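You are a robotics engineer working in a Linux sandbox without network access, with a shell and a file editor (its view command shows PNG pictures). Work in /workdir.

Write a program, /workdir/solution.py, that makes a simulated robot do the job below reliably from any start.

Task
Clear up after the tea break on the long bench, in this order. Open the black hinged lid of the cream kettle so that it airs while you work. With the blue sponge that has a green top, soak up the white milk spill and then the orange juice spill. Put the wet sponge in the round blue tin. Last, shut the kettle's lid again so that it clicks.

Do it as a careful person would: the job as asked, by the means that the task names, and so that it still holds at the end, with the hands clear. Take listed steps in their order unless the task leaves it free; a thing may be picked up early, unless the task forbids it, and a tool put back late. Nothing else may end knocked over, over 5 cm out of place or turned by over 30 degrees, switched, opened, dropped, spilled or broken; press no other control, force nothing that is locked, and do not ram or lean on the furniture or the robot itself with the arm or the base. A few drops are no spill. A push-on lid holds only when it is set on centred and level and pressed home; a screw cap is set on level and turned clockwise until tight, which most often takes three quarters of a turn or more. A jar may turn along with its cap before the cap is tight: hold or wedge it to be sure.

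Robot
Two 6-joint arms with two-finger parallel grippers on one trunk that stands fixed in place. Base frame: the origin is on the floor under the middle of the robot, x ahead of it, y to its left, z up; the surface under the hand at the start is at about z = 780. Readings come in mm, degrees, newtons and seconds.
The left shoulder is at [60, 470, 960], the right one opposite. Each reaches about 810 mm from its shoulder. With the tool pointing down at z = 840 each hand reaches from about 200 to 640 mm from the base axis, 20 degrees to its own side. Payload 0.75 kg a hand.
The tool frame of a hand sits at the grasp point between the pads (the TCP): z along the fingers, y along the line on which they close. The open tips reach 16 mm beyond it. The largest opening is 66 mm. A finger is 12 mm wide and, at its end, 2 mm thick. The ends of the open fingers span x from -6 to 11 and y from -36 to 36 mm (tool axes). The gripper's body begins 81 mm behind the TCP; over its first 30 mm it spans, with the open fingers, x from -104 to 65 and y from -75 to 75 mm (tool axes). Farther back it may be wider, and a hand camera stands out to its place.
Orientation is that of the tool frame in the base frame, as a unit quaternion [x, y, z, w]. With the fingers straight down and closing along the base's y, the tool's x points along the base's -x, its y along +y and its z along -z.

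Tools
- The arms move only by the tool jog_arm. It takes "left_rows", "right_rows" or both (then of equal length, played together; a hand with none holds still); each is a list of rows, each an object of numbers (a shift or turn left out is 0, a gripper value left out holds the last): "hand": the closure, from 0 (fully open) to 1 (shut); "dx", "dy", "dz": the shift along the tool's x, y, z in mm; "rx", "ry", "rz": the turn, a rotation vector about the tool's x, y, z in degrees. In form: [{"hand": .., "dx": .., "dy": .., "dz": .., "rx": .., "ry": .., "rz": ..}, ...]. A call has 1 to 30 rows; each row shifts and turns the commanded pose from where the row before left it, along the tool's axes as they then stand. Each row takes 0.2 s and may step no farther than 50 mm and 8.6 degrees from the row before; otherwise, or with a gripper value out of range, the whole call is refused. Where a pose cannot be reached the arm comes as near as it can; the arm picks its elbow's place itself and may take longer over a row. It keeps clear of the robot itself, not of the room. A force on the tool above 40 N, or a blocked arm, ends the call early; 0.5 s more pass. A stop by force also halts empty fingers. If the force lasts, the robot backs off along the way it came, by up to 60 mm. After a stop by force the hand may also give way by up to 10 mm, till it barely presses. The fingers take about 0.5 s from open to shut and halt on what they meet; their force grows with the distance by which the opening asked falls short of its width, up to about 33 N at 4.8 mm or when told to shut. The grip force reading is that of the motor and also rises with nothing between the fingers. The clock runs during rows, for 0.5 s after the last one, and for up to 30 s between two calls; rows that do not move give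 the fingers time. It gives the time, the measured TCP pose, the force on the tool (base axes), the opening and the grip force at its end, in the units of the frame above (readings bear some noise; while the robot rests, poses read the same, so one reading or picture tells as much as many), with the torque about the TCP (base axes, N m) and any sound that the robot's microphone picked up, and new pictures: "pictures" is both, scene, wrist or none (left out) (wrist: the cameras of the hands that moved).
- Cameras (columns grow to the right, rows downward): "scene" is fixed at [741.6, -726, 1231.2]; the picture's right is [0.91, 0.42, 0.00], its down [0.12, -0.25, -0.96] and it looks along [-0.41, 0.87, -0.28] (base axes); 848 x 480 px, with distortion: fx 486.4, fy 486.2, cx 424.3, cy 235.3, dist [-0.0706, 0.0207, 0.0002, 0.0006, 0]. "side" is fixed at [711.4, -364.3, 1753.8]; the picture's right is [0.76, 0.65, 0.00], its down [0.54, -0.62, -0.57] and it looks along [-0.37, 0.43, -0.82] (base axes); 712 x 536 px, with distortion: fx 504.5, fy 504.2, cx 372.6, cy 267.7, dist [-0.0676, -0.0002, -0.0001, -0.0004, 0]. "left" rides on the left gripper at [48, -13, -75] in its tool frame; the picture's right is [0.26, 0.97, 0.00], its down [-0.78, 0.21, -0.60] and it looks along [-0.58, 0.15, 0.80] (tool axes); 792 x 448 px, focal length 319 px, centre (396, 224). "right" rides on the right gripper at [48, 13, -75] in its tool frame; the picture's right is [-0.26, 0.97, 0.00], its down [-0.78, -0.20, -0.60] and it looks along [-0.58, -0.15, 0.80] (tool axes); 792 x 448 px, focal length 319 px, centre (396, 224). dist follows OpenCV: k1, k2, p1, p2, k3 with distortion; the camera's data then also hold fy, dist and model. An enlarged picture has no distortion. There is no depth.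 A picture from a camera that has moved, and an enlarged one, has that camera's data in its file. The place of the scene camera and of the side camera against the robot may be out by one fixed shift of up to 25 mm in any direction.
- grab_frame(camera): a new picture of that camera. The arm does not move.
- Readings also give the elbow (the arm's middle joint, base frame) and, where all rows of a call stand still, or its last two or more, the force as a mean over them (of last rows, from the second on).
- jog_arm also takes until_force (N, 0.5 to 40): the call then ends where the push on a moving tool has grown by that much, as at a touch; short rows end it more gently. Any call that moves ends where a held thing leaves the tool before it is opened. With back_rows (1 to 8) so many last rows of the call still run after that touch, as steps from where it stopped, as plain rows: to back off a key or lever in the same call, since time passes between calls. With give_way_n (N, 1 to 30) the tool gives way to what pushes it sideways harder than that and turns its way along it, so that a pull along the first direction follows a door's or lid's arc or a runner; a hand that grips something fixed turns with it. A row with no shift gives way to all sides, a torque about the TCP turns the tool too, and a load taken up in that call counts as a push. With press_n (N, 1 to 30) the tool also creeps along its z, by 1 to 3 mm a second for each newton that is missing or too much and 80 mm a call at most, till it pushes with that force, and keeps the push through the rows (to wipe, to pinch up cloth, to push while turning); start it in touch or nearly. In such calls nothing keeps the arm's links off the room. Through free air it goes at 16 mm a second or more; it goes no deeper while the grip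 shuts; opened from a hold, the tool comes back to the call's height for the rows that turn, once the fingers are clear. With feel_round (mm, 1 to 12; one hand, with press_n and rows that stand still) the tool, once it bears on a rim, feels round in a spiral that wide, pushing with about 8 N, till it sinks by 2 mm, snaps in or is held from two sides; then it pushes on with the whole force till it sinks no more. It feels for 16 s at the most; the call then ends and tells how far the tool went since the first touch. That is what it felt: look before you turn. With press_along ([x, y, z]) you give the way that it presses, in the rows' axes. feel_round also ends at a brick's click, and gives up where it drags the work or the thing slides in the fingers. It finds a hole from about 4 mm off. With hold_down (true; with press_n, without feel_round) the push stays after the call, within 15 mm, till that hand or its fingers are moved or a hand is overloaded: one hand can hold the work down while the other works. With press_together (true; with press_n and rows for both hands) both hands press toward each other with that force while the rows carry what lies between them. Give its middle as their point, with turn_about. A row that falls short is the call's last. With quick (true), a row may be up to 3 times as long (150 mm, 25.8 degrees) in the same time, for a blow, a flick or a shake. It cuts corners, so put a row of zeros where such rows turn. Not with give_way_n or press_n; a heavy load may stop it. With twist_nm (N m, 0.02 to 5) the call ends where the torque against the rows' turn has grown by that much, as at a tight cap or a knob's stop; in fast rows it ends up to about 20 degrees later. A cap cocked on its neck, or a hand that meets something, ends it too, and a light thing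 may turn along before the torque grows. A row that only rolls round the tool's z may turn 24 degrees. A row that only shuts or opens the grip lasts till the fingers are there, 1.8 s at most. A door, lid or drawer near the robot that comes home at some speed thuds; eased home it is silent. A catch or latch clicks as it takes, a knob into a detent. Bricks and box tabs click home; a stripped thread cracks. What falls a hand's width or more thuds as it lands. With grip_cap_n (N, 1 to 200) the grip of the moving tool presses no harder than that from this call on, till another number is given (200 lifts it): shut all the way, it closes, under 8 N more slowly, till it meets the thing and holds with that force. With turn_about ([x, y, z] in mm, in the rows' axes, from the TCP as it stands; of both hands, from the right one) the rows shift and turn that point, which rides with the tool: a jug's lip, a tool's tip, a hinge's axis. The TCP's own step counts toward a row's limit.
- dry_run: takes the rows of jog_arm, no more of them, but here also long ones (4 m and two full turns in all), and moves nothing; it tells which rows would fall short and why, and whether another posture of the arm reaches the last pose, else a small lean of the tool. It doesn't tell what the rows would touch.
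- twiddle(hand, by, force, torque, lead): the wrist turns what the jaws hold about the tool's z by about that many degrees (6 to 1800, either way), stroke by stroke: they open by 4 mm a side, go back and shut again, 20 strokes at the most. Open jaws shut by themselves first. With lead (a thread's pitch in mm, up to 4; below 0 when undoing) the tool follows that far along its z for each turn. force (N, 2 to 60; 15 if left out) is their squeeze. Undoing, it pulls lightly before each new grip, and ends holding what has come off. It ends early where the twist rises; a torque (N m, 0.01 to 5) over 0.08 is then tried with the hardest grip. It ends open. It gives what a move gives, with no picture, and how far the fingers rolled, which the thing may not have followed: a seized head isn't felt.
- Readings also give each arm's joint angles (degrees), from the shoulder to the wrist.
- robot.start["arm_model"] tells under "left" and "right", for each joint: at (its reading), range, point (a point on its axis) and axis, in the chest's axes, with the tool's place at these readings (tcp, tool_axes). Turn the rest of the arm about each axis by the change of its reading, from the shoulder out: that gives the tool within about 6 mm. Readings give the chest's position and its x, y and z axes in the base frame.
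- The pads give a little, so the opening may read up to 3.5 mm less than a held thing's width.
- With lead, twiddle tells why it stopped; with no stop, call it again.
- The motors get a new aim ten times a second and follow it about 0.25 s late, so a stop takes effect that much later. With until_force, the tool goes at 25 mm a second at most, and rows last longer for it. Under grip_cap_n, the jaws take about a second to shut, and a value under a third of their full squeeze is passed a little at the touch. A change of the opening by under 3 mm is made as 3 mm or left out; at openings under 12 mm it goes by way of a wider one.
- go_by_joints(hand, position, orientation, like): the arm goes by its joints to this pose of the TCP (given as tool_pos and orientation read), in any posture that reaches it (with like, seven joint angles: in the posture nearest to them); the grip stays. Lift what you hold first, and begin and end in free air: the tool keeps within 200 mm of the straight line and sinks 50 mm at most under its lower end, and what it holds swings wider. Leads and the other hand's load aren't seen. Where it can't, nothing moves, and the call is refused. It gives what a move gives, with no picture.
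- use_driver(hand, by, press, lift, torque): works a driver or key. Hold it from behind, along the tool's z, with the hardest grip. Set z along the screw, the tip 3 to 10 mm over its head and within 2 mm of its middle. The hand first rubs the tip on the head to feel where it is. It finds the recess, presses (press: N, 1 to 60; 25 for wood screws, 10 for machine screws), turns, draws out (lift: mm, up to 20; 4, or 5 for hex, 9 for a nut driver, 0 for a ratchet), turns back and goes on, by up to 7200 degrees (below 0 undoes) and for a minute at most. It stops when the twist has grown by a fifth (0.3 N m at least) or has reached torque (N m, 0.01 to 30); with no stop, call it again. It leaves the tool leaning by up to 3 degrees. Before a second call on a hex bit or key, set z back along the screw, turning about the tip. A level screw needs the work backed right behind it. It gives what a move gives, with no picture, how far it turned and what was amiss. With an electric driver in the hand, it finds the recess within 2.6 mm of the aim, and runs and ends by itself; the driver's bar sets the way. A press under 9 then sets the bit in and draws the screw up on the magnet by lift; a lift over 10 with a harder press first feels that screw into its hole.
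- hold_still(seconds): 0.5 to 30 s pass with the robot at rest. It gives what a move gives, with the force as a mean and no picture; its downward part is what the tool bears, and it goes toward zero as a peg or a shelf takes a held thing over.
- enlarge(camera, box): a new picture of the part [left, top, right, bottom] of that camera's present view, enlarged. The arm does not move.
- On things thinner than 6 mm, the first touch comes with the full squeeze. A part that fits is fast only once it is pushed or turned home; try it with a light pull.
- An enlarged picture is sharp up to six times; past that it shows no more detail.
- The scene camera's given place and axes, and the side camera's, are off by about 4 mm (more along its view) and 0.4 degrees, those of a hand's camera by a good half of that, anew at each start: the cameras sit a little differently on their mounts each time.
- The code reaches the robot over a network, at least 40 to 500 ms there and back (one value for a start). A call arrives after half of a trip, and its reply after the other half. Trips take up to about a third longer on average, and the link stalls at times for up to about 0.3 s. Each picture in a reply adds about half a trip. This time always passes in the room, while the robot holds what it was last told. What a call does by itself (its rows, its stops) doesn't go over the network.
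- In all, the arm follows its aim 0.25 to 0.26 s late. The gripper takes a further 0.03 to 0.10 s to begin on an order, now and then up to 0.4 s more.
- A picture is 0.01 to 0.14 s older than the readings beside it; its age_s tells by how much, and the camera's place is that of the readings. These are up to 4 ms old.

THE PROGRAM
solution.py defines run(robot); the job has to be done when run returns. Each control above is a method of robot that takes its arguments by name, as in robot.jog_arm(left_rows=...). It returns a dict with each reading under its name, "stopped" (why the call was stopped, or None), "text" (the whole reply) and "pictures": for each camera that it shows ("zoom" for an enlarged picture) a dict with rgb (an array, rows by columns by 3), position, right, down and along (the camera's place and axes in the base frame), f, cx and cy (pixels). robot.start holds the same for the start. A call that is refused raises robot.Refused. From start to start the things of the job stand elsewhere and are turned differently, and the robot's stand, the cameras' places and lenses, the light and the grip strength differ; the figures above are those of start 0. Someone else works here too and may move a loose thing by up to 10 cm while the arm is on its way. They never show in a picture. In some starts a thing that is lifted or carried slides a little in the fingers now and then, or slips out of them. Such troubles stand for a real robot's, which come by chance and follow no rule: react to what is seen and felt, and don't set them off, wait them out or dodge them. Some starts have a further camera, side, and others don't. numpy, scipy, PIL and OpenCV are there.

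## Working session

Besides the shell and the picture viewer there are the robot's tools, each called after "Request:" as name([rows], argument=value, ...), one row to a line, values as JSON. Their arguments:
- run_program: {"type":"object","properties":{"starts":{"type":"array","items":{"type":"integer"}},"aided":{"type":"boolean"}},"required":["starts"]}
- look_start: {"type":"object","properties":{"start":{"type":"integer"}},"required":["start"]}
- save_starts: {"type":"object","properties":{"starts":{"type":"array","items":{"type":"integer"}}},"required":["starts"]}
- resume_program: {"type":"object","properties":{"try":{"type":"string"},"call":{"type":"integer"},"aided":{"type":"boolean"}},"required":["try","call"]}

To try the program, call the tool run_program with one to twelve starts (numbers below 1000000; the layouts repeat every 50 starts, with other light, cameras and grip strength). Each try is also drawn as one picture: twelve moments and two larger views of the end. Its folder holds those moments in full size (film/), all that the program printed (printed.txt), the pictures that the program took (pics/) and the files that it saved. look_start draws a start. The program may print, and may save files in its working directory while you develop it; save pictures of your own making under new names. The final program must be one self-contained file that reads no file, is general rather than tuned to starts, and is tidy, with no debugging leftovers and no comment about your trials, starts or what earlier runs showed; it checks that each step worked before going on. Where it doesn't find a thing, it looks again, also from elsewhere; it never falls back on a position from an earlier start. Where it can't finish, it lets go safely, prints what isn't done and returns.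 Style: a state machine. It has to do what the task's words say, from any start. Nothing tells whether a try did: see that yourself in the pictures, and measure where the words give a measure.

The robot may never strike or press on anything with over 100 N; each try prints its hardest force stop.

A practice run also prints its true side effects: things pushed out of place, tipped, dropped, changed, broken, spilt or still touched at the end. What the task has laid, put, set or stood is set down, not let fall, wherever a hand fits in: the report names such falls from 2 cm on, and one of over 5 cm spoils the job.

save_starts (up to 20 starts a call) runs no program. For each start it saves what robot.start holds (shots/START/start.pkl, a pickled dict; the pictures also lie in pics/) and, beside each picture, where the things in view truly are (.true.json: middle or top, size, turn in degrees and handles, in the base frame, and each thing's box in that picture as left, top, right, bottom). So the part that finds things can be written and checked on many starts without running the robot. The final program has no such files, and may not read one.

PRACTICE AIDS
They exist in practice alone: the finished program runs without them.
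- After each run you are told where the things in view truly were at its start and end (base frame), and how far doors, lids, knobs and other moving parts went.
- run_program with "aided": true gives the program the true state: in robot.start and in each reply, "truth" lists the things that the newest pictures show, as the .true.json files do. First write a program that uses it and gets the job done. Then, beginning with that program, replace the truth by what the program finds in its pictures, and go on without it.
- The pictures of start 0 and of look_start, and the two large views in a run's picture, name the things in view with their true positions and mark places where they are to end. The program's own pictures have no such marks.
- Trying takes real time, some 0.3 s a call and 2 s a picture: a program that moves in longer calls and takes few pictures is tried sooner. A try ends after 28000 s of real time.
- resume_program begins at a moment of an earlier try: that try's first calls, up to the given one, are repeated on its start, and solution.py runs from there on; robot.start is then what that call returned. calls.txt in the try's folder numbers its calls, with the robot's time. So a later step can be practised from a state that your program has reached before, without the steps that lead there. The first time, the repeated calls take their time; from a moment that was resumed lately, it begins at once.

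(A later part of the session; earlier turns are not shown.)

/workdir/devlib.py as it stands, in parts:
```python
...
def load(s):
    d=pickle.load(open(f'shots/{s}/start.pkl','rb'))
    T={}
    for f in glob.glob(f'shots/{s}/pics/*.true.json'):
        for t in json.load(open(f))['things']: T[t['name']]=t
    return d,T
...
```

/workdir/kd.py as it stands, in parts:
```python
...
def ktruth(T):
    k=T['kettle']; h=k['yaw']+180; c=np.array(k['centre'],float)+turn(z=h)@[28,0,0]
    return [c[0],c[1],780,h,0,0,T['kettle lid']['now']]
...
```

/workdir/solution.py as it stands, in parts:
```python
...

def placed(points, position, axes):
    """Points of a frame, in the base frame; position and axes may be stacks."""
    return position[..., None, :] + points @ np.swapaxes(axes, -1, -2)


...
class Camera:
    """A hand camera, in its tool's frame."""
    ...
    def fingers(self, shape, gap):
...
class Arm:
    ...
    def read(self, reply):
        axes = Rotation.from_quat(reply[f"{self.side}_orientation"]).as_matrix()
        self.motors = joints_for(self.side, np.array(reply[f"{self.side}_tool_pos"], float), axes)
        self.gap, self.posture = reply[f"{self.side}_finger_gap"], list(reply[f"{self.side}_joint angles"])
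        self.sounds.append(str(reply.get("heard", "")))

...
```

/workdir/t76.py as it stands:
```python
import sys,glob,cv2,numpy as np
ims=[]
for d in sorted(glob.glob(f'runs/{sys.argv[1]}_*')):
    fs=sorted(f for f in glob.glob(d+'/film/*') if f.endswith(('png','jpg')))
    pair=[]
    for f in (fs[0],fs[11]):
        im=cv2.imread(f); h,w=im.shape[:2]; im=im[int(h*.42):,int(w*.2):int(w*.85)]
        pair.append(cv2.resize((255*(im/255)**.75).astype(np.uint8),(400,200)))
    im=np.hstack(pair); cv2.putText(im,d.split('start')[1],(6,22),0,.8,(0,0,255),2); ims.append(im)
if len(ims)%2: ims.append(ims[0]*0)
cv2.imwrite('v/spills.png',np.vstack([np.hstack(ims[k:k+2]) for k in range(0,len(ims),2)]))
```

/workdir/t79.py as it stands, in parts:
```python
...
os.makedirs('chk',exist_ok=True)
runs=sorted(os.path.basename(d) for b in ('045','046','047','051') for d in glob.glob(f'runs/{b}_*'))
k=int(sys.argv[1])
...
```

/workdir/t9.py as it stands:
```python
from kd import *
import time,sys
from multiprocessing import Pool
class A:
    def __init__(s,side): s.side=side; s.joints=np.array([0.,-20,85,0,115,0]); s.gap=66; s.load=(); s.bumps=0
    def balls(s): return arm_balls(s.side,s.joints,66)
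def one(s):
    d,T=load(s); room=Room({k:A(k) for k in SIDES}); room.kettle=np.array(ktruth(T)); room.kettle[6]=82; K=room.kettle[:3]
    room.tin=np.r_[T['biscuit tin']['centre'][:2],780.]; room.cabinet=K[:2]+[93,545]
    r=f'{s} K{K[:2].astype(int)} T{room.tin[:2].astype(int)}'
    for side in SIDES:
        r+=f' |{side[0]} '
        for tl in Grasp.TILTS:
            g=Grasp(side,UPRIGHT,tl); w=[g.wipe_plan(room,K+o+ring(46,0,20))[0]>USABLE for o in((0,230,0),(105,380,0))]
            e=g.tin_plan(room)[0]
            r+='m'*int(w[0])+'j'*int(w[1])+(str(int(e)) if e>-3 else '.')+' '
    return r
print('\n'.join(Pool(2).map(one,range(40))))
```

Request:
run_program(starts=[3314,5014,5119])

```text
start 3314: the program ran to its end; ended at 390 s after 158 calls; force stops 0; side effects: none; picture: runs/057_start3314/film.png
truly, at the start (base frame, mm): kettle lid middle [380.0, -404.0, 979.0], turned to -0.0 degrees (shut 0.0, open 82.0); sponge middle [294.0, 160.0, 796.0]; biscuit tin middle [636.0, -227.0, 822.0], turned -106.0 degrees; kettle middle [380.0, -432.0, 878.0], turned -90.0 degrees; kettle switch middle [283.0, -456.0, 802.0], turned to -0.0 degrees (shut 0.0, open 14.0); old television middle [673.0, 490.0, 1272.0], turned -90.0 degrees; yellow pot middle [400.0, -590.0, 830.0], turned 180.0 degrees
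truly, at the end (base frame, mm): kettle lid middle [383.0, -405.0, 979.0], turned to -0.0 degrees (shut 0.0, open 82.0); sponge middle [642.0, -244.0, 800.0]; biscuit tin middle [636.0, -227.0, 822.0], turned -106.0 degrees; kettle middle [382.0, -433.0, 878.0], turned -89.0 degrees; old television middle [673.0, 490.0, 1272.0], turned -90.0 degrees; kettle switch middle [286.0, -458.0, 802.0], turned to 0.0 degrees (shut 0.0, open 14.0); yellow pot middle [400.0, -590.0, 830.0], turned 180.0 degrees
truly, parts that move: kettle lid turns from 0 (shut) to 82 (open) degrees: -0 at the start, -0 to 81.9 on the way, -0 at the end; kettle switch turns from 0 (shut) to 14 (open) degrees: -0 at the start, -0 to -0 on the way, 0 at the end
All done.

start 5014: the program ran to its end; ended at 330 s after 126 calls; force stops 0; side effects: none; picture: runs/057_start5014/film.png
truly, at the start (base frame, mm): kettle lid middle [380.0, -404.0, 979.0], turned to -0.0 degrees (shut 0.0, open 82.0); sponge middle [294.0, 160.0, 796.0]; biscuit tin middle [636.0, -227.0, 822.0], turned -106.0 degrees; kettle middle [380.0, -432.0, 878.0], turned -90.0 degrees; old television middle [673.0, 490.0, 1272.0], turned -90.0 degrees; kettle switch middle [283.0, -456.0, 802.0], turned to -0.0 degrees (shut 0.0, open 14.0)
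truly, at the end (base frame, mm): kettle lid middle [383.0, -404.0, 979.0], turned to -0.0 degrees (shut 0.0, open 82.0); sponge middle [653.0, -239.0, 800.0]; biscuit tin middle [636.0, -227.0, 822.0], turned -106.0 degrees; kettle middle [383.0, -432.0, 878.0], turned -89.0 degrees; old television middle [673.0, 490.0, 1272.0], turned -90.0 degrees; kettle switch middle [286.0, -457.0, 802.0], turned to 0.0 degrees (shut 0.0, open 14.0); yellow pot middle [400.0, -590.0, 830.0], turned 180.0 degrees
truly, parts that move: kettle lid turns from 0 (shut) to 82 (open) degrees: -0 at the start, -0 to 81.9 on the way, -0 at the end; kettle switch turns from 0 (shut) to 14 (open) degrees: -0 at the start, -0 to -0 on the way, 0 at the end
All done.

start 5119: the program ran to its end; ended at 393 s after 137 calls; force stops 0; side effects: sponge was let fall 3 cm into its place; picture: runs/057_start5119/film.png
truly, at the start (base frame, mm): kettle lid middle [330.0, -254.0, 979.0], turned to -0.0 degrees (shut 0.0, open 82.0); sponge middle [326.0, 228.0, 796.0]; biscuit tin middle [587.0, -96.0, 822.0], turned -72.0 degrees; kettle middle [330.0, -282.0, 878.0], turned -90.0 degrees; kettle switch middle [233.0, -306.0, 802.0], turned to -0.0 degrees (shut 0.0, open 14.0); yellow pot middle [350.0, -440.0, 830.0], turned 180.0 degrees
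truly, at the end (base frame, mm): kettle lid middle [332.0, -254.0, 979.0], turned to -0.0 degrees (shut 0.0, open 82.0); sponge middle [558.0, -107.0, 800.0]; biscuit tin middle [587.0, -96.0, 822.0], turned -72.0 degrees; yellow pot middle [350.0, -440.0, 830.0], turned 180.0 degrees; old television middle [623.0, 640.0, 1272.0], turned -90.0 degrees; kettle middle [331.0, -282.0, 878.0], turned -90.0 degrees; kettle switch middle [235.0, -306.0, 802.0], turned to 0.0 degrees (shut 0.0, open 14.0)
truly, parts that move: kettle lid turns from 0 (shut) to 82 (open) degrees: -0 at the start, -0 to 81.7 on the way, -0 at the end; kettle switch turns from 0 (shut) to 14 (open) degrees: -0 at the start, -0 to -0 on the way, 0 at the end
All done.
```

Request:
run_program(starts=[6001,6108,6213,6317,6422,6526,6630,6734,6838,6941,7045,7148])

```text
start 6001: the program ran to its end; ended at 379 s after 140 calls; force stops 0; side effects: none; picture: runs/058_start6001/film.png
truly, at the start (base frame, mm): kettle lid middle [330.0, -254.0, 979.0], turned to -0.0 degrees (shut 0.0, open 82.0); sponge middle [310.0, 282.0, 796.0]; biscuit tin middle [577.0, -79.0, 822.0], turned 175.0 degrees; kettle middle [330.0, -282.0, 878.0], turned -90.0 degrees; old television middle [623.0, 640.0, 1272.0], turned -90.0 degrees; kettle switch middle [233.0, -306.0, 802.0], turned to -0.0 degrees (shut 0.0, open 14.0)
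truly, at the end (base frame, mm): kettle lid middle [330.0, -254.0, 979.0], turned to -0.0 degrees (shut 0.0, open 82.0); sponge middle [568.0, -96.0, 800.0]; biscuit tin middle [569.0, -82.0, 822.0], turned 177.0 degrees; old television middle [623.0, 640.0, 1272.0], turned -90.0 degrees; yellow pot middle [350.0, -440.0, 830.0], turned 180.0 degrees; kettle middle [330.0, -282.0, 878.0], turned -90.0 degrees; kettle switch middle [233.0, -306.0, 802.0], turned to 0.0 degrees (shut 0.0, open 14.0)
truly, parts that move: kettle lid turns from 0 (shut) to 82 (open) degrees: -0 at the start, -0 to 82 on the way, -0 at the end; kettle switch turns from 0 (shut) to 14 (open) degrees: -0 at the start, -0 to -0 on the way, 0 at the end
All done.

start 6108: the program ran to its end; ended at 379 s after 144 calls; force stops 0; side effects: none; picture: runs/058_start6108/film.png
truly, at the start (base frame, mm): kettle lid middle [331.0, -303.0, 979.0], turned to -0.0 degrees (shut 0.0, open 82.0); sponge middle [320.0, 245.0, 796.0]; biscuit tin middle [573.0, -204.0, 822.0], turned -88.0 degrees; kettle middle [330.0, -331.0, 878.0], turned -90.0 degrees; old television middle [622.0, 590.0, 1272.0], turned -90.0 degrees; kettle switch middle [233.0, -355.0, 802.0], turned to -0.0 degrees (shut 0.0, open 14.0); yellow pot middle [350.0, -490.0, 830.0], turned -180.0 degrees
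truly, at the end (base frame, mm): kettle lid middle [332.0, -304.0, 979.0], turned to -0.0 degrees (shut 0.0, open 82.0); sponge middle [549.0, -206.0, 800.0]; biscuit tin middle [573.0, -204.0, 822.0], turned -88.0 degrees; old television middle [622.0, 590.0, 1272.0], turned -90.0 degrees; yellow pot middle [350.0, -490.0, 830.0], turned -180.0 degrees; kettle middle [331.0, -332.0, 878.0], turned -90.0 degrees; kettle switch middle [235.0, -356.0, 802.0], turned to 0.0 degrees (shut 0.0, open 14.0)
truly, parts that move: kettle lid turns from 0 (shut) to 82 (open) degrees: -0 at the start, -0 to 81.8 on the way, -0 at the end; kettle switch turns from 0 (shut) to 14 (open) degrees: -0 at the start, -0 to -0 on the way, 0 at the end
All done.

start 6213: the program ran to its end; ended at 422 s after 148 calls; force stops 0; side effects: none; picture: runs/058_start6213/film.png
truly, at the start (base frame, mm): kettle lid middle [331.0, -253.0, 979.0], turned to -0.0 degrees (shut 0.0, open 82.0); sponge middle [320.0, 240.0, 796.0]; biscuit tin middle [571.0, -159.0, 822.0], turned -8.0 degrees; kettle middle [330.0, -281.0, 878.0], turned -90.0 degrees; old television middle [622.0, 640.0, 1272.0], turned -90.0 degrees; kettle switch middle [233.0, -305.0, 802.0], turned to -0.0 degrees (shut 0.0, open 14.0); yellow pot middle [350.0, -440.0, 830.0], turned -180.0 degrees
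truly, at the end (base frame, mm): kettle lid middle [330.0, -258.0, 979.0], turned to -0.0 degrees (shut 0.0, open 82.0); sponge middle [540.0, -152.0, 800.0]; biscuit tin middle [571.0, -159.0, 822.0], turned -8.0 degrees; yellow pot middle [350.0, -440.0, 830.0], turned -180.0 degrees; old television middle [622.0, 640.0, 1272.0], turned -90.0 degrees; kettle middle [331.0, -286.0, 878.0], turned -86.0 degrees; kettle switch middle [237.0, -317.0, 802.0], turned to 0.0 degrees (shut 0.0, open 14.0)
truly, parts that move: kettle lid turns from 0 (shut) to 82 (open) degrees: -0 at the start, -0 to 81.9 on the way, -0 at the end; kettle switch turns from 0 (shut) to 14 (open) degrees: -0 at the start, -0 to -0 on the way, 0 at the end
All done.

start 6317: the program ran to its end; ended at 394 s after 136 calls; force stops 0; side effects: none; picture: runs/058_start6317/film.png
truly, at the start (base frame, mm): kettle lid middle [330.0, -304.0, 979.0], turned to -0.0 degrees (shut 0.0, open 82.0); sponge middle [268.0, 233.0, 796.0]; biscuit tin middle [585.0, -298.0, 822.0], turned 115.0 degrees; kettle middle [330.0, -332.0, 878.0], turned -90.0 degrees; old television middle [623.0, 590.0, 1272.0], turned -90.0 degrees; yellow pot middle [350.0, -490.0, 830.0], turned 180.0 degrees; kettle switch middle [233.0, -356.0, 802.0], turned to -0.0 degrees (shut 0.0, open 14.0)
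truly, at the end (base frame, mm): kettle lid middle [332.0, -305.0, 979.0], turned to -0.0 degrees (shut 0.0, open 82.0); sponge middle [589.0, -294.0, 800.0]; biscuit tin middle [585.0, -298.0, 822.0], turned 115.0 degrees; old television middle [623.0, 590.0, 1272.0], turned -90.0 degrees; yellow pot middle [350.0, -490.0, 830.0], turned 180.0 degrees; kettle middle [332.0, -333.0, 878.0], turned -89.0 degrees; kettle switch middle [236.0, -359.0, 802.0], turned to 0.0 degrees (shut 0.0, open 14.0)
truly, parts that move: kettle lid turns from 0 (shut) to 82 (open) degrees: -0 at the start, -0 to 82 on the way, -0 at the end; kettle switch turns from 0 (shut) to 14 (open) degrees: -0 at the start, -0 to -0 on the way, 0 at the end
All done.

start 6422: the program ran to its end; ended at 395 s after 147 calls; force stops 0; side effects: sponge was let fall 2 cm into its place; picture: runs/058_start6422/film.png
truly, at the start (base frame, mm): kettle lid middle [380.0, -204.0, 979.0], turned to -0.0 degrees (shut 0.0, open 82.0); sponge middle [296.0, 339.0, 796.0]; biscuit tin middle [606.0, -103.0, 822.0], turned 0.0 degrees; kettle middle [380.0, -232.0, 878.0], turned -90.0 degrees; kettle switch middle [283.0, -256.0, 802.0], turned to -0.0 degrees (shut 0.0, open 14.0); yellow pot middle [400.0, -390.0, 830.0], turned 180.0 degrees
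truly, at the end (base frame, mm): kettle lid middle [382.0, -200.0, 979.0], turned to -0.0 degrees (shut 0.0, open 82.0); sponge middle [605.0, -93.0, 800.0]; biscuit tin middle [606.0, -103.0, 822.0], turned 0.0 degrees; yellow pot middle [400.0, -390.0, 830.0], turned 180.0 degrees; kettle middle [382.0, -228.0, 878.0], turned -89.0 degrees; kettle switch middle [286.0, -254.0, 802.0], turned to 0.0 degrees (shut 0.0, open 14.0)
truly, parts that move: kettle lid turns from 0 (shut) to 82 (open) degrees: -0 at the start, -0 to 81.9 on the way, -0 at the end; kettle switch turns from 0 (shut) to 14 (open) degrees: -0 at the start, -0 to -0 on the way, 0 at the end
All done.

start 6526: the program ran to its end; ended at 374 s after 140 calls; force stops 0; side effects: sponge was let fall 2 cm into its place; picture: runs/058_start6526/film.png
truly, at the start (base frame, mm): kettle lid middle [380.0, -204.0, 979.0], turned to -0.0 degrees (shut 0.0, open 82.0); sponge middle [339.0, 179.0, 796.0]; biscuit tin middle [613.0, -152.0, 822.0], turned 8.0 degrees; kettle middle [380.0, -232.0, 878.0], turned -90.0 degrees; kettle switch middle [283.0, -256.0, 802.0], turned to -0.0 degrees (shut 0.0, open 14.0); yellow pot middle [400.0, -390.0, 830.0], turned 180.0 degrees; old television middle [673.0, 690.0, 1272.0], turned -90.0 degrees
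truly, at the end (base frame, mm): kettle lid middle [382.0, -203.0, 979.0], turned to -0.0 degrees (shut 0.0, open 82.0); sponge middle [609.0, -111.0, 800.0]; biscuit tin middle [613.0, -152.0, 822.0], turned 8.0 degrees; yellow pot middle [400.0, -390.0, 830.0], turned 180.0 degrees; kettle middle [382.0, -231.0, 878.0], turned -90.0 degrees; old television middle [673.0, 690.0, 1272.0], turned -90.0 degrees; kettle switch middle [286.0, -256.0, 802.0], turned to 0.0 degrees (shut 0.0, open 14.0)
truly, parts that move: kettle lid turns from 0 (shut) to 82 (open) degrees: -0 at the start, -0 to 81.9 on the way, -0 at the end; kettle switch turns from 0 (shut) to 14 (open) degrees: -0 at the start, -0 to -0 on the way, 0 at the end
All done.

start 6630: the program ran to its end; ended at 380 s after 134 calls; force stops 0; side effects: none; picture: runs/058_start6630/film.png
truly, at the start (base frame, mm): kettle lid middle [431.0, -353.0, 979.0], turned to -0.0 degrees (shut 0.0, open 82.0); sponge middle [342.0, 218.0, 796.0]; biscuit tin middle [682.0, -306.0, 822.0], turned -171.0 degrees; kettle middle [430.0, -381.0, 878.0], turned -90.0 degrees; kettle switch middle [333.0, -405.0, 802.0], turned to -0.0 degrees (shut 0.0, open 14.0); yellow pot middle [450.0, -540.0, 830.0], turned -180.0 degrees; old television middle [722.0, 540.0, 1272.0], turned -90.0 degrees
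truly, at the end (base frame, mm): kettle lid middle [431.0, -355.0, 979.0], turned to -0.0 degrees (shut 0.0, open 82.0); sponge middle [682.0, -315.0, 800.0]; biscuit tin middle [682.0, -306.0, 822.0], turned -171.0 degrees; kettle middle [431.0, -383.0, 878.0], turned -89.0 degrees; kettle switch middle [335.0, -408.0, 802.0], turned to 0.0 degrees (shut 0.0, open 14.0); yellow pot middle [450.0, -540.0, 830.0], turned -180.0 degrees; old television middle [722.0, 540.0, 1272.0], turned -90.0 degrees
truly, parts that move: kettle lid turns from 0 (shut) to 82 (open) degrees: -0 at the start, -0 to 82 on the way, -0 at the end; kettle switch turns from 0 (shut) to 14 (open) degrees: -0 at the start, -0 to -0 on the way, 0 at the end
All done.

start 6734: the program ran to its end; ended at 393 s after 129 calls; force stops 0; side effects: sponge was let fall 2 cm into its place; picture: runs/058_start6734/film.png
truly, at the start (base frame, mm): kettle lid middle [330.0, -254.0, 979.0], turned to -0.0 degrees (shut 0.0, open 82.0); sponge middle [353.0, 244.0, 796.0]; biscuit tin middle [546.0, -136.0, 822.0], turned 165.0 degrees; kettle middle [330.0, -282.0, 878.0], turned -90.0 degrees; old television middle [623.0, 640.0, 1272.0], turned -90.0 degrees; kettle switch middle [233.0, -306.0, 802.0], turned to -0.0 degrees (shut 0.0, open 14.0); yellow pot middle [350.0, -440.0, 830.0], turned 180.0 degrees
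truly, at the end (base frame, mm): kettle lid middle [334.0, -252.0, 979.0], turned to -0.0 degrees (shut 0.0, open 82.0); sponge middle [517.0, -136.0, 800.0]; biscuit tin middle [546.0, -136.0, 822.0], turned 165.0 degrees; old television middle [623.0, 640.0, 1272.0], turned -90.0 degrees; yellow pot middle [350.0, -440.0, 830.0], turned 180.0 degrees; kettle middle [334.0, -280.0, 878.0], turned -89.0 degrees; kettle switch middle [238.0, -305.0, 802.0], turned to 0.0 degrees (shut 0.0, open 14.0)
truly, parts that move: kettle lid turns from 0 (shut) to 82 (open) degrees: -0 at the start, -0 to 81.9 on the way, -0 at the end; kettle switch turns from 0 (shut) to 14 (open) degrees: -0 at the start, -0 to -0 on the way, 0 at the end
All done.

start 6838: the program ran to its end; ended at 369 s after 131 calls; force stops 0; side effects: sponge was let fall 3 cm into its place; picture: runs/058_start6838/film.png
truly, at the start (base frame, mm): kettle lid middle [381.0, -303.0, 979.0], turned to -0.0 degrees (shut 0.0, open 82.0); sponge middle [303.0, 165.0, 796.0]; biscuit tin middle [642.0, -280.0, 822.0], turned -15.0 degrees; kettle middle [380.0, -331.0, 878.0], turned -90.0 degrees; old television middle [672.0, 590.0, 1272.0], turned -90.0 degrees; kettle switch middle [283.0, -355.0, 802.0], turned to -0.0 degrees (shut 0.0, open 14.0)
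truly, at the end (base frame, mm): kettle lid middle [379.0, -306.0, 979.0], turned to -0.0 degrees (shut 0.0, open 82.0); sponge middle [622.0, -314.0, 800.0]; biscuit tin middle [642.0, -280.0, 822.0], turned -15.0 degrees; yellow pot middle [400.0, -490.0, 830.0], turned -180.0 degrees; kettle middle [380.0, -334.0, 878.0], turned -88.0 degrees; kettle switch middle [284.0, -362.0, 802.0], turned to 0.0 degrees (shut 0.0, open 14.0); old television middle [672.0, 590.0, 1272.0], turned -90.0 degrees
truly, parts that move: kettle lid turns from 0 (shut) to 82 (open) degrees: -0 at the start, -0 to 81.8 on the way, -0 at the end; kettle switch turns from 0 (shut) to 14 (open) degrees: -0 at the start, -0 to -0 on the way, 0 at the end
All done.

start 6941: the program ran to its end; ended at 375 s after 128 calls; force stops 0; side effects: sponge was let fall 2 cm into its place; picture: runs/058_start6941/film.png
truly, at the start (base frame, mm): kettle lid middle [330.0, -254.0, 979.0], turned to -0.0 degrees (shut 0.0, open 82.0); sponge middle [287.0, 293.0, 796.0]; biscuit tin middle [556.0, -150.0, 822.0], turned 2.0 degrees; kettle middle [330.0, -282.0, 878.0], turned -90.0 degrees; old television middle [623.0, 640.0, 1272.0], turned -90.0 degrees; kettle switch middle [233.0, -306.0, 802.0], turned to -0.0 degrees (shut 0.0, open 14.0); yellow pot middle [350.0, -440.0, 830.0], turned 180.0 degrees
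truly, at the end (base frame, mm): kettle lid middle [333.0, -253.0, 979.0], turned to -0.0 degrees (shut 0.0, open 82.0); sponge middle [524.0, -144.0, 800.0]; biscuit tin middle [556.0, -150.0, 822.0], turned 2.0 degrees; old television middle [623.0, 640.0, 1272.0], turned -90.0 degrees; yellow pot middle [350.0, -440.0, 830.0], turned 180.0 degrees; kettle middle [333.0, -281.0, 878.0], turned -89.0 degrees; kettle switch middle [237.0, -306.0, 802.0], turned to 0.0 degrees (shut 0.0, open 14.0)
truly, parts that move: kettle lid turns from 0 (shut) to 82 (open) degrees: -0 at the start, -0 to 81.7 on the way, -0 at the end; kettle switch turns from 0 (shut) to 14 (open) degrees: -0 at the start, -0 to -0 on the way, 0 at the end
All done.

start 7045: the program ran to its end; ended at 283 s after 112 calls; force stops 0; side effects: sponge was let fall 3 cm into its place; picture: runs/058_start7045/film.png
truly, at the start (base frame, mm): kettle lid middle [330.0, -254.0, 979.0], turned to -0.0 degrees (shut 0.0, open 82.0); sponge middle [318.0, 257.0, 796.0]; biscuit tin middle [587.0, -44.0, 822.0], turned -12.0 degrees; kettle middle [330.0, -282.0, 878.0], turned -90.0 degrees; kettle switch middle [233.0, -306.0, 802.0], turned to -0.0 degrees (shut 0.0, open 14.0)
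truly, at the end (base frame, mm): kettle lid middle [331.0, -254.0, 979.0], turned to -0.0 degrees (shut 0.0, open 82.0); sponge middle [614.0, -64.0, 800.0]; biscuit tin middle [586.0, -44.0, 822.0], turned -12.0 degrees; old television middle [623.0, 640.0, 1272.0], turned -90.0 degrees; yellow pot middle [350.0, -440.0, 830.0], turned 180.0 degrees; kettle middle [330.0, -282.0, 878.0], turned -89.0 degrees; kettle switch middle [234.0, -308.0, 802.0], turned to 0.0 degrees (shut 0.0, open 14.0)
truly, parts that move: kettle lid turns from 0 (shut) to 82 (open) degrees: -0 at the start, -0 to 81.9 on the way, -0 at the end; kettle switch turns from 0 (shut) to 14 (open) degrees: -0 at the start, -0 to -0 on the way, 0 at the end
All done.

start 7148: the program ran to its end; ended at 289 s after 111 calls; force stops 0; side effects: sponge was let fall 2 cm into its place; picture: runs/058_start7148/film.png
truly, at the start (base frame, mm): kettle lid middle [380.0, -254.0, 979.0], turned to -0.0 degrees (shut 0.0, open 82.0); sponge middle [307.0, 320.0, 796.0]; biscuit tin middle [575.0, -38.0, 822.0], turned 93.0 degrees; kettle middle [380.0, -282.0, 878.0], turned -90.0 degrees; kettle switch middle [283.0, -306.0, 802.0], turned to -0.0 degrees (shut 0.0, open 14.0); old television middle [673.0, 640.0, 1272.0], turned -90.0 degrees; yellow pot middle [400.0, -440.0, 830.0], turned 180.0 degrees
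truly, at the end (base frame, mm): kettle lid middle [380.0, -255.0, 979.0], turned to -0.0 degrees (shut 0.0, open 82.0); sponge middle [601.0, -61.0, 800.0]; biscuit tin middle [575.0, -38.0, 822.0], turned 93.0 degrees; yellow pot middle [400.0, -440.0, 830.0], turned 180.0 degrees; kettle middle [381.0, -283.0, 878.0], turned -89.0 degrees; old television middle [673.0, 640.0, 1272.0], turned -90.0 degrees; kettle switch middle [285.0, -309.0, 802.0], turned to 0.0 degrees (shut 0.0, open 14.0)
truly, parts that move: kettle lid turns from 0 (shut) to 82 (open) degrees: -0 at the start, -0 to 81.9 on the way, -0 at the end; kettle switch turns from 0 (shut) to 14 (open) degrees: -0 at the start, -0 to -0 on the way, 0 at the end
All done.
```

```bash
cd /workdir; python t76.py 058; cat > t88.py <<'E'
"top-down views of both spill places from the first and the last hand pictures that frame them"
import sys,glob,json,cv2,numpy as np,re
exec(open('t9.py').read().split('def one')[0])
cells=[]
for d in sorted(x for b in sys.argv[1:] for x in glob.glob(f'runs/{b}_*')):
    s=int(d.split('start')[1]); _,T=load(s%50); K=np.array(ktruth(T))[:3]; row=[]
    for off in ([-8,235,0],[100,387,0]):
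        c=K+off; x,y=np.meshgrid(*[np.arange(-95,95,1.0)]*2); P=np.stack([c[0]-y,c[1]-x,0*x+780],-1); got=[]
        for f in sorted(glob.glob(d+'/pics/*_left.json')+glob.glob(d+'/pics/*_right.json')):
            j=json.load(open(f)); j=j.get('camera',j) if isinstance(j.get('camera'),dict) else j
            q=(P-j['position'])@np.array([j['right'],j['down'],j['along']]).T
            if q[...,2].min()<50: continue
            uv=(np.array([j['cx'],j['cy']])+j['f']*q[...,:2]/q[...,2:]).astype(np.float32)
            m=Camera('left' if 'left' in f.split('/')[-1] else 'right').fingers((448,792),66)
            inner=uv[35:-35,35:-35].reshape(-1,2)
            if inner.min()<0 or inner[:,0].max()>790 or inner[:,1].max()>446 or m[inner[:,1].astype(int),inner[:,0].astype(int)].mean()>.02: continue
            im=cv2.remap(cv2.imread(f[:-4]+'png'),uv[...,0],uv[...,1],cv2.INTER_LINEAR)
            g=im[35:-35,35:-35].mean(2); got.append((im,f.split('/')[-1][:5],np.percentile(g,[5,60]),q[...,2].mean()))
        late=[g for g in got if g[2][1]<1.5*g[2][0] and g[2][0]>25 and g[2][1]<140] or got
        for im,n,*_ in (got[0],late[-1]):
            im=(255*(im/255)**.75).astype(np.uint8); cv2.putText(im,f'{s} {n}',(3,13),0,.45,(0,255,255),1); row.append(im)
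    cells.append(np.hstack(row))
if len(cells)%2: cells.append(cells[0]*0)
cv2.imwrite('v/a.png',np.vstack([np.hstack(cells[k:k+2]) for k in range(0,len(cells),2)]))
E
python t88.py 058 057; cmp solution.py runs/058_start7148/solution.py && echo same
```

```text
same
```

View /workdir/v/spills.png

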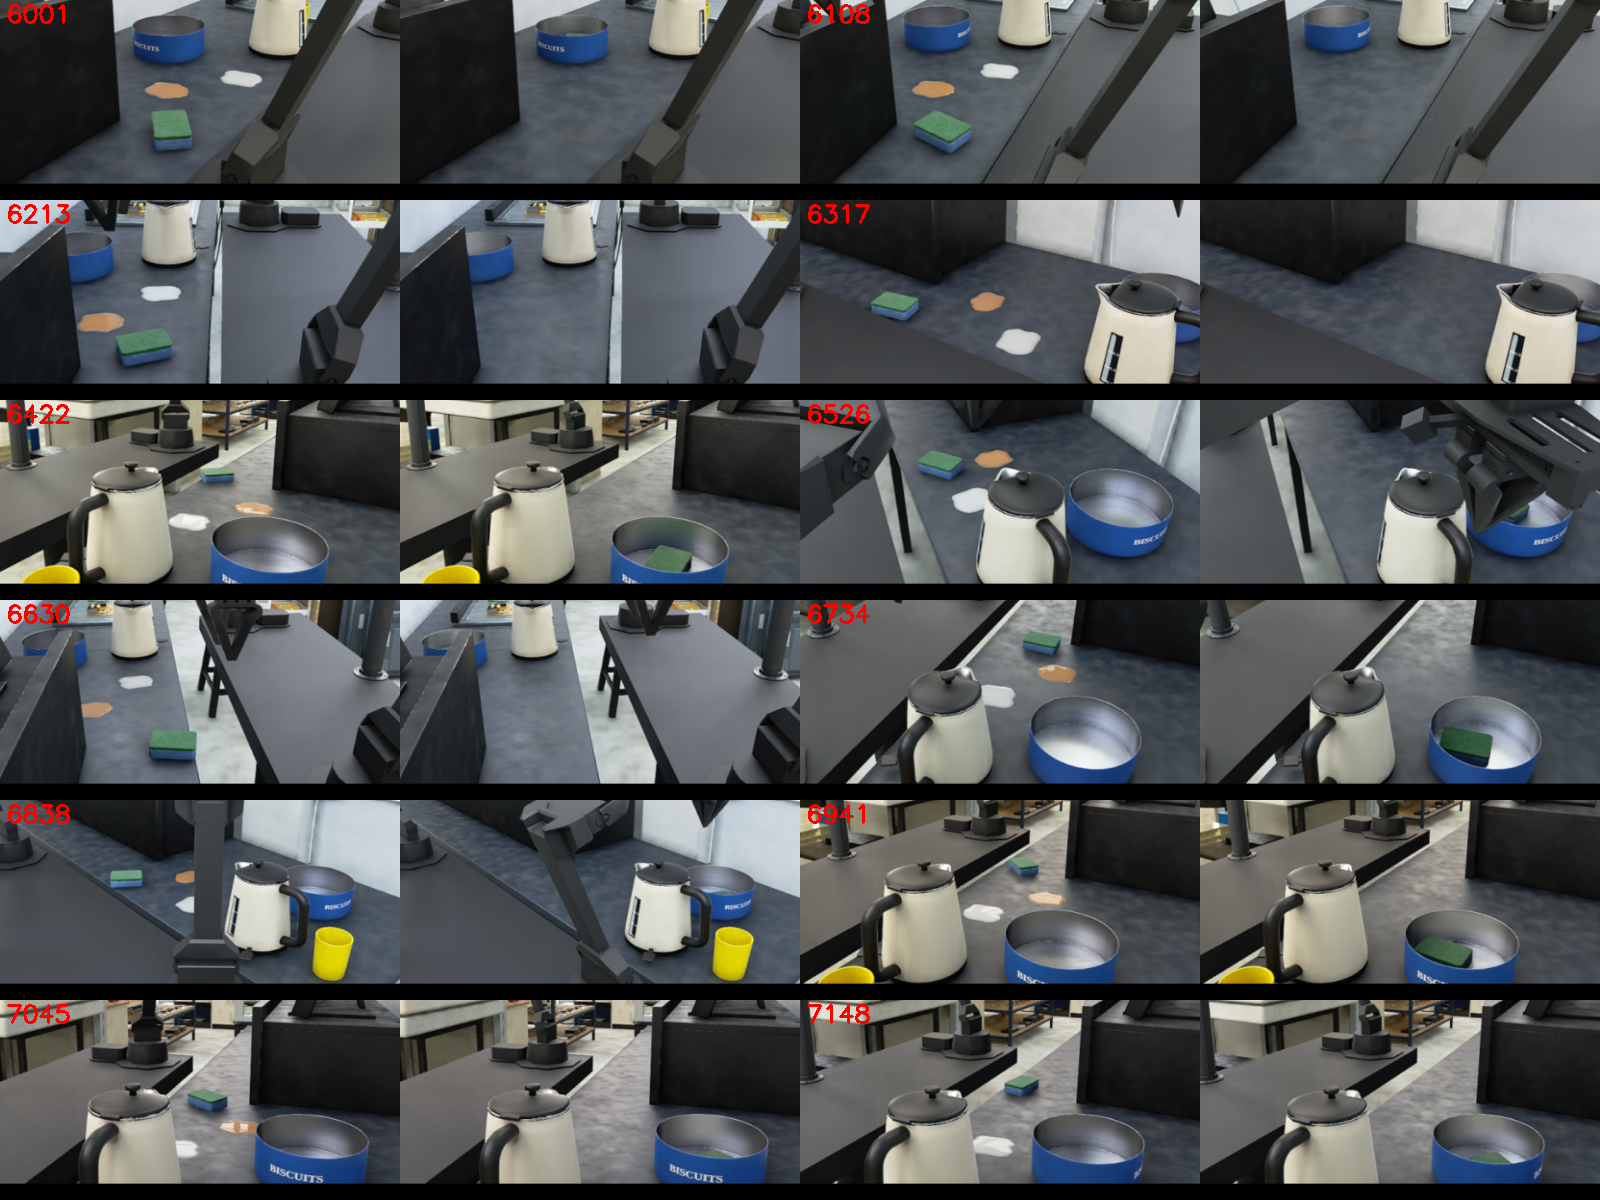

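View /workdir/v/a.png

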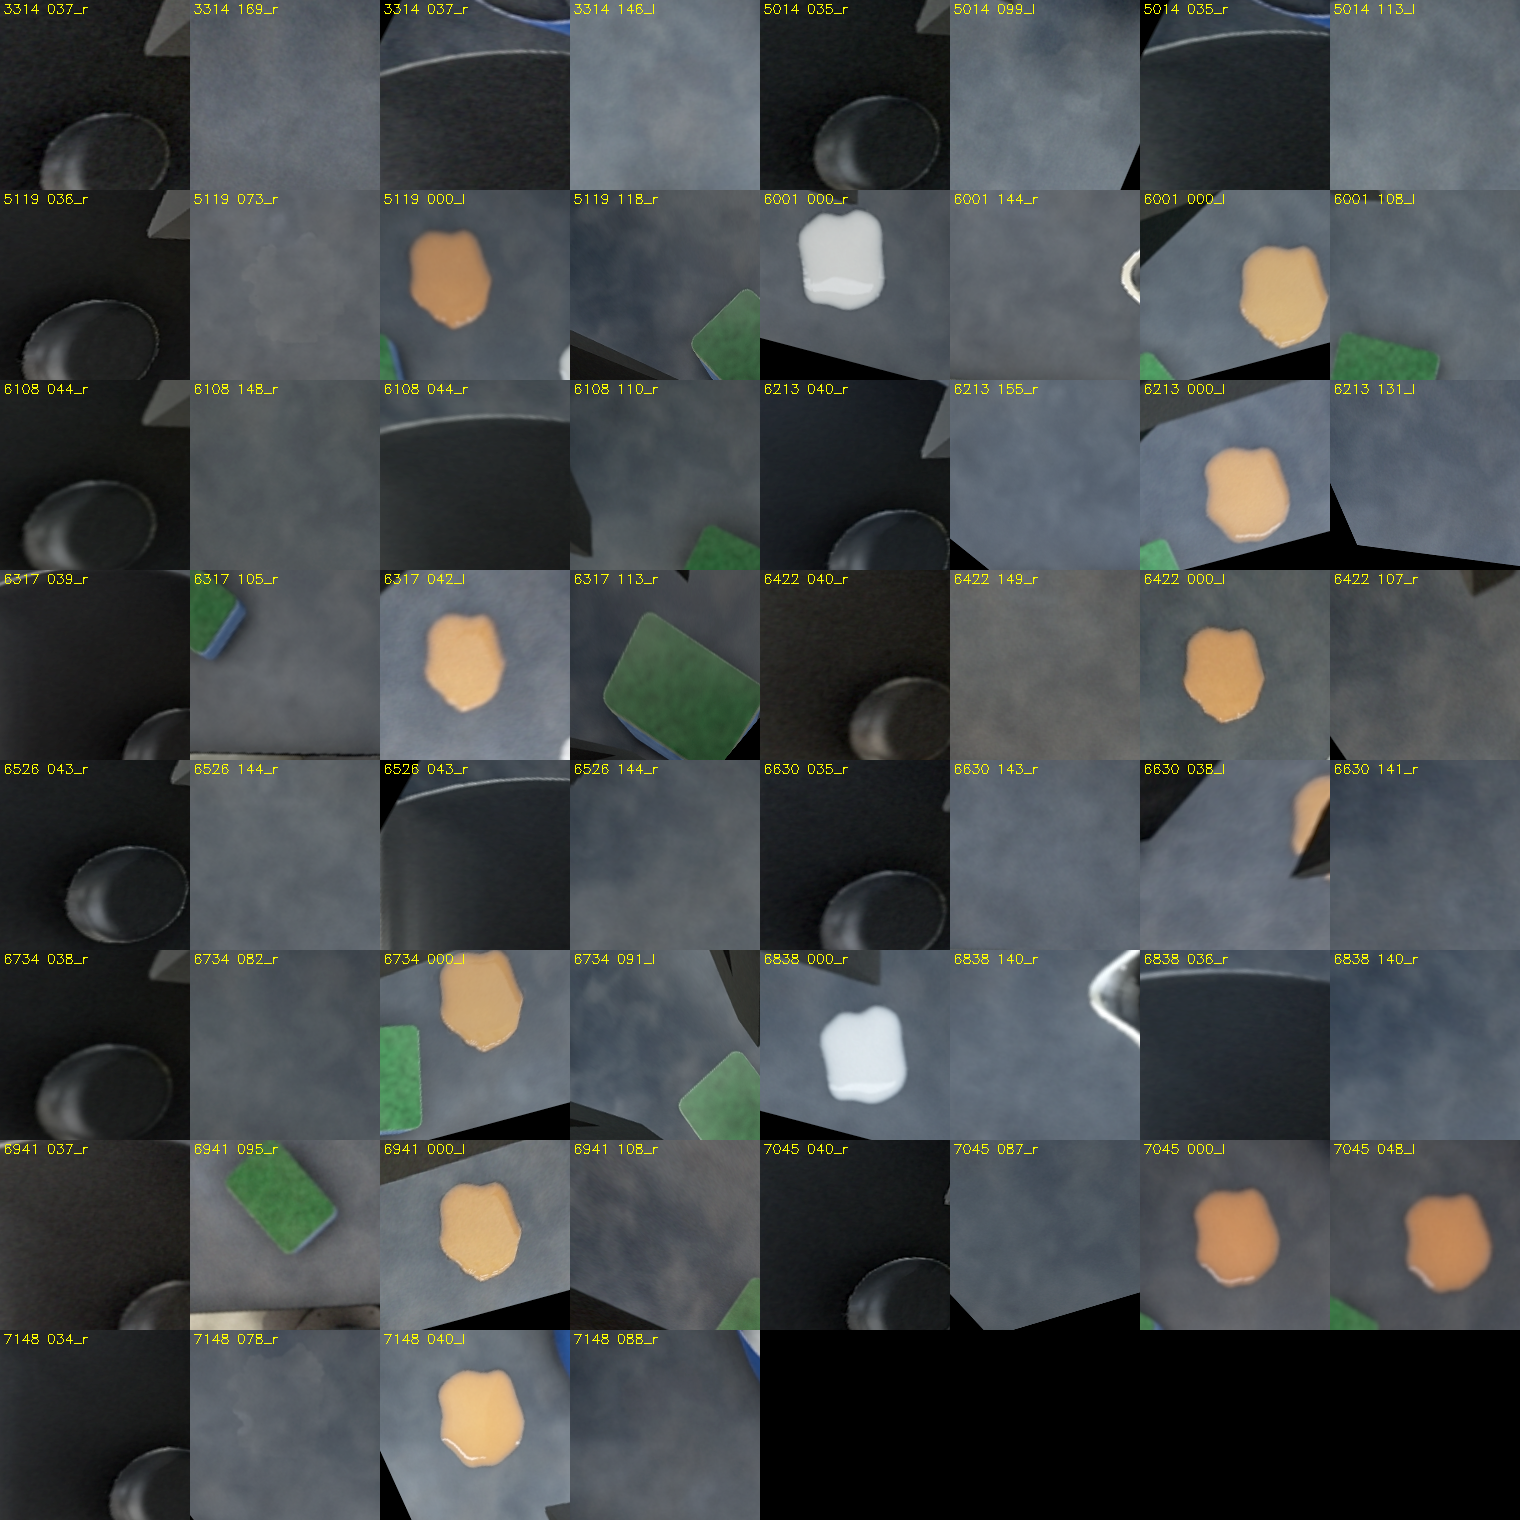

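```bash
cd /workdir; for s in 7045 6317; do ls runs/058_start$s/pics | grep png | tr '\n' ' ' | sed 's/.png//g'; echo; done; grep -nE "^\s*#" solution.py | grep -v -- "-----" | cut -c1-150; grep -nE "print\(|import " solution.py | cut -c1-140
```

```text
000_left 000_right 000_scene 000_side 004_right 009_right 012_right 015_right 021_right 027_right 029_right 035_right 040_right 043_left 047_right 048_left 053_left 057_left 060_left 076_right 087_right 092_right 101_left 103_left 105_left 109_right 112_right 115_right 119_right 128_right 132_right 
000_left 000_right 000_scene 000_side 004_right 006_right 009_right 017_right 022_right 028_right 033_right 039_right 042_left 046_right 049_left 052_left 056_left 061_left 078_right 087_right 098_left 101_left 103_left 105_right 109_right 113_right 116_right 126_left 134_right 136_right 138_right 142_right 144_right 149_right 151_right 159_right 162_right 
93:# The joint ranges in use: they keep the elbow and the wrist bent.
96:# Lifting from the shoulder, with the elbow going along: where the two work against each other, friction reads as a push.
101:# Balls (x, y, z, radius) that fill each link, in that link's frame.
179:# Sharp edges of the open fingers, as the right camera sees them (tool frame).
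184:# Convex parts of one finger; y counts from its pad.
1070:    # The fingers open barely wider than the sponge and catch in its seam unless it has this far to slide out of them.
1072:    # Let go at a steeper slope than this, the sponge may stay standing on its end.
1074:    # The way in: the hand's roll, and how far the first fingertip stands aside of, above and back from its place.
1545:        # Of several sightings, the fullest, nearest and steepest one counts.
7:from collections import Counter
8:from copy import copy
9:from itertools import product
11:import cv2
12:import numpy as np
13:from scipy.ndimage import gaussian_filter, map_coordinates
14:from scipy.optimize import least_squares
15:from scipy.spatial.transform import Rotation
1227:            print(f"{action.__name__}: {trouble}")
1256:        print("Not done: " + "; ".join(CHORES[chore] for chore in self.todo) if self.todo else "All done.")
1470:            print("raise_lid: the catch still holds")
1475:            print("raise_lid: the lid does not stand fully open")
```

```bash
cd /workdir; python - <<'E'
import cv2,numpy as np
ims=[]
for r,n in (('7045','076_right'),('7045','087_right'),('6317','078_right'),('6317','087_right')):
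    im=(255*(cv2.imread(f'runs/058_start{r}/pics/{n}.png')/255)**.75).astype(np.uint8); cv2.putText(im,f'{r} {n}',(8,24),0,.8,(0,0,255),2); ims.append(im)
cv2.imwrite('v/a.png',np.vstack([np.hstack(ims[:2]),np.hstack(ims[2:])]))
E
cmp solution.py sol_final4.py && echo final
```

```text
final
```

View /workdir/v/a.png

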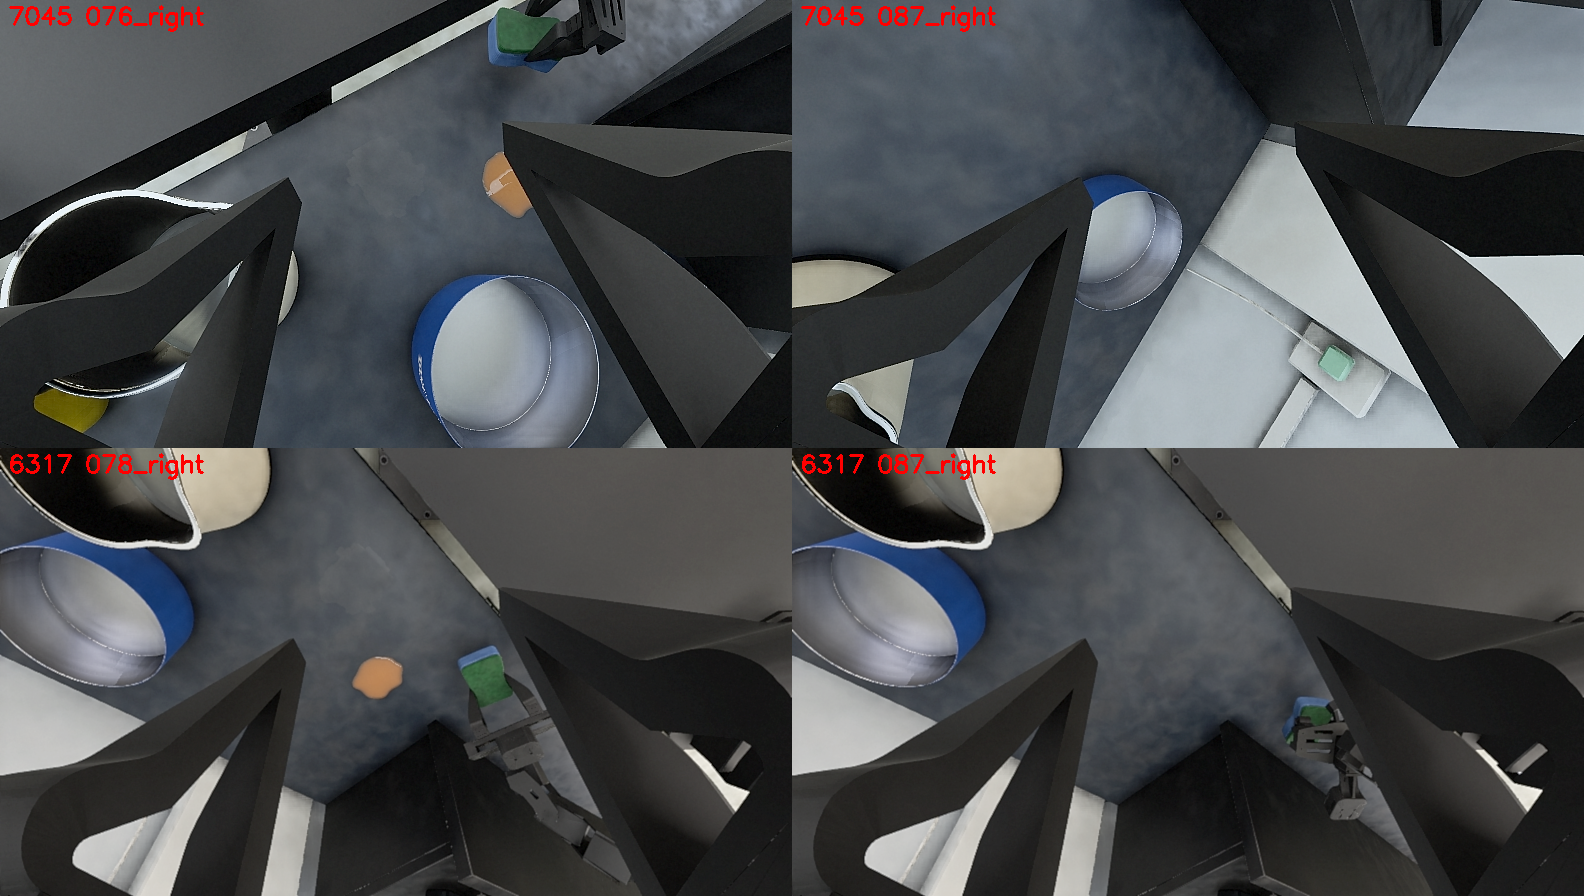

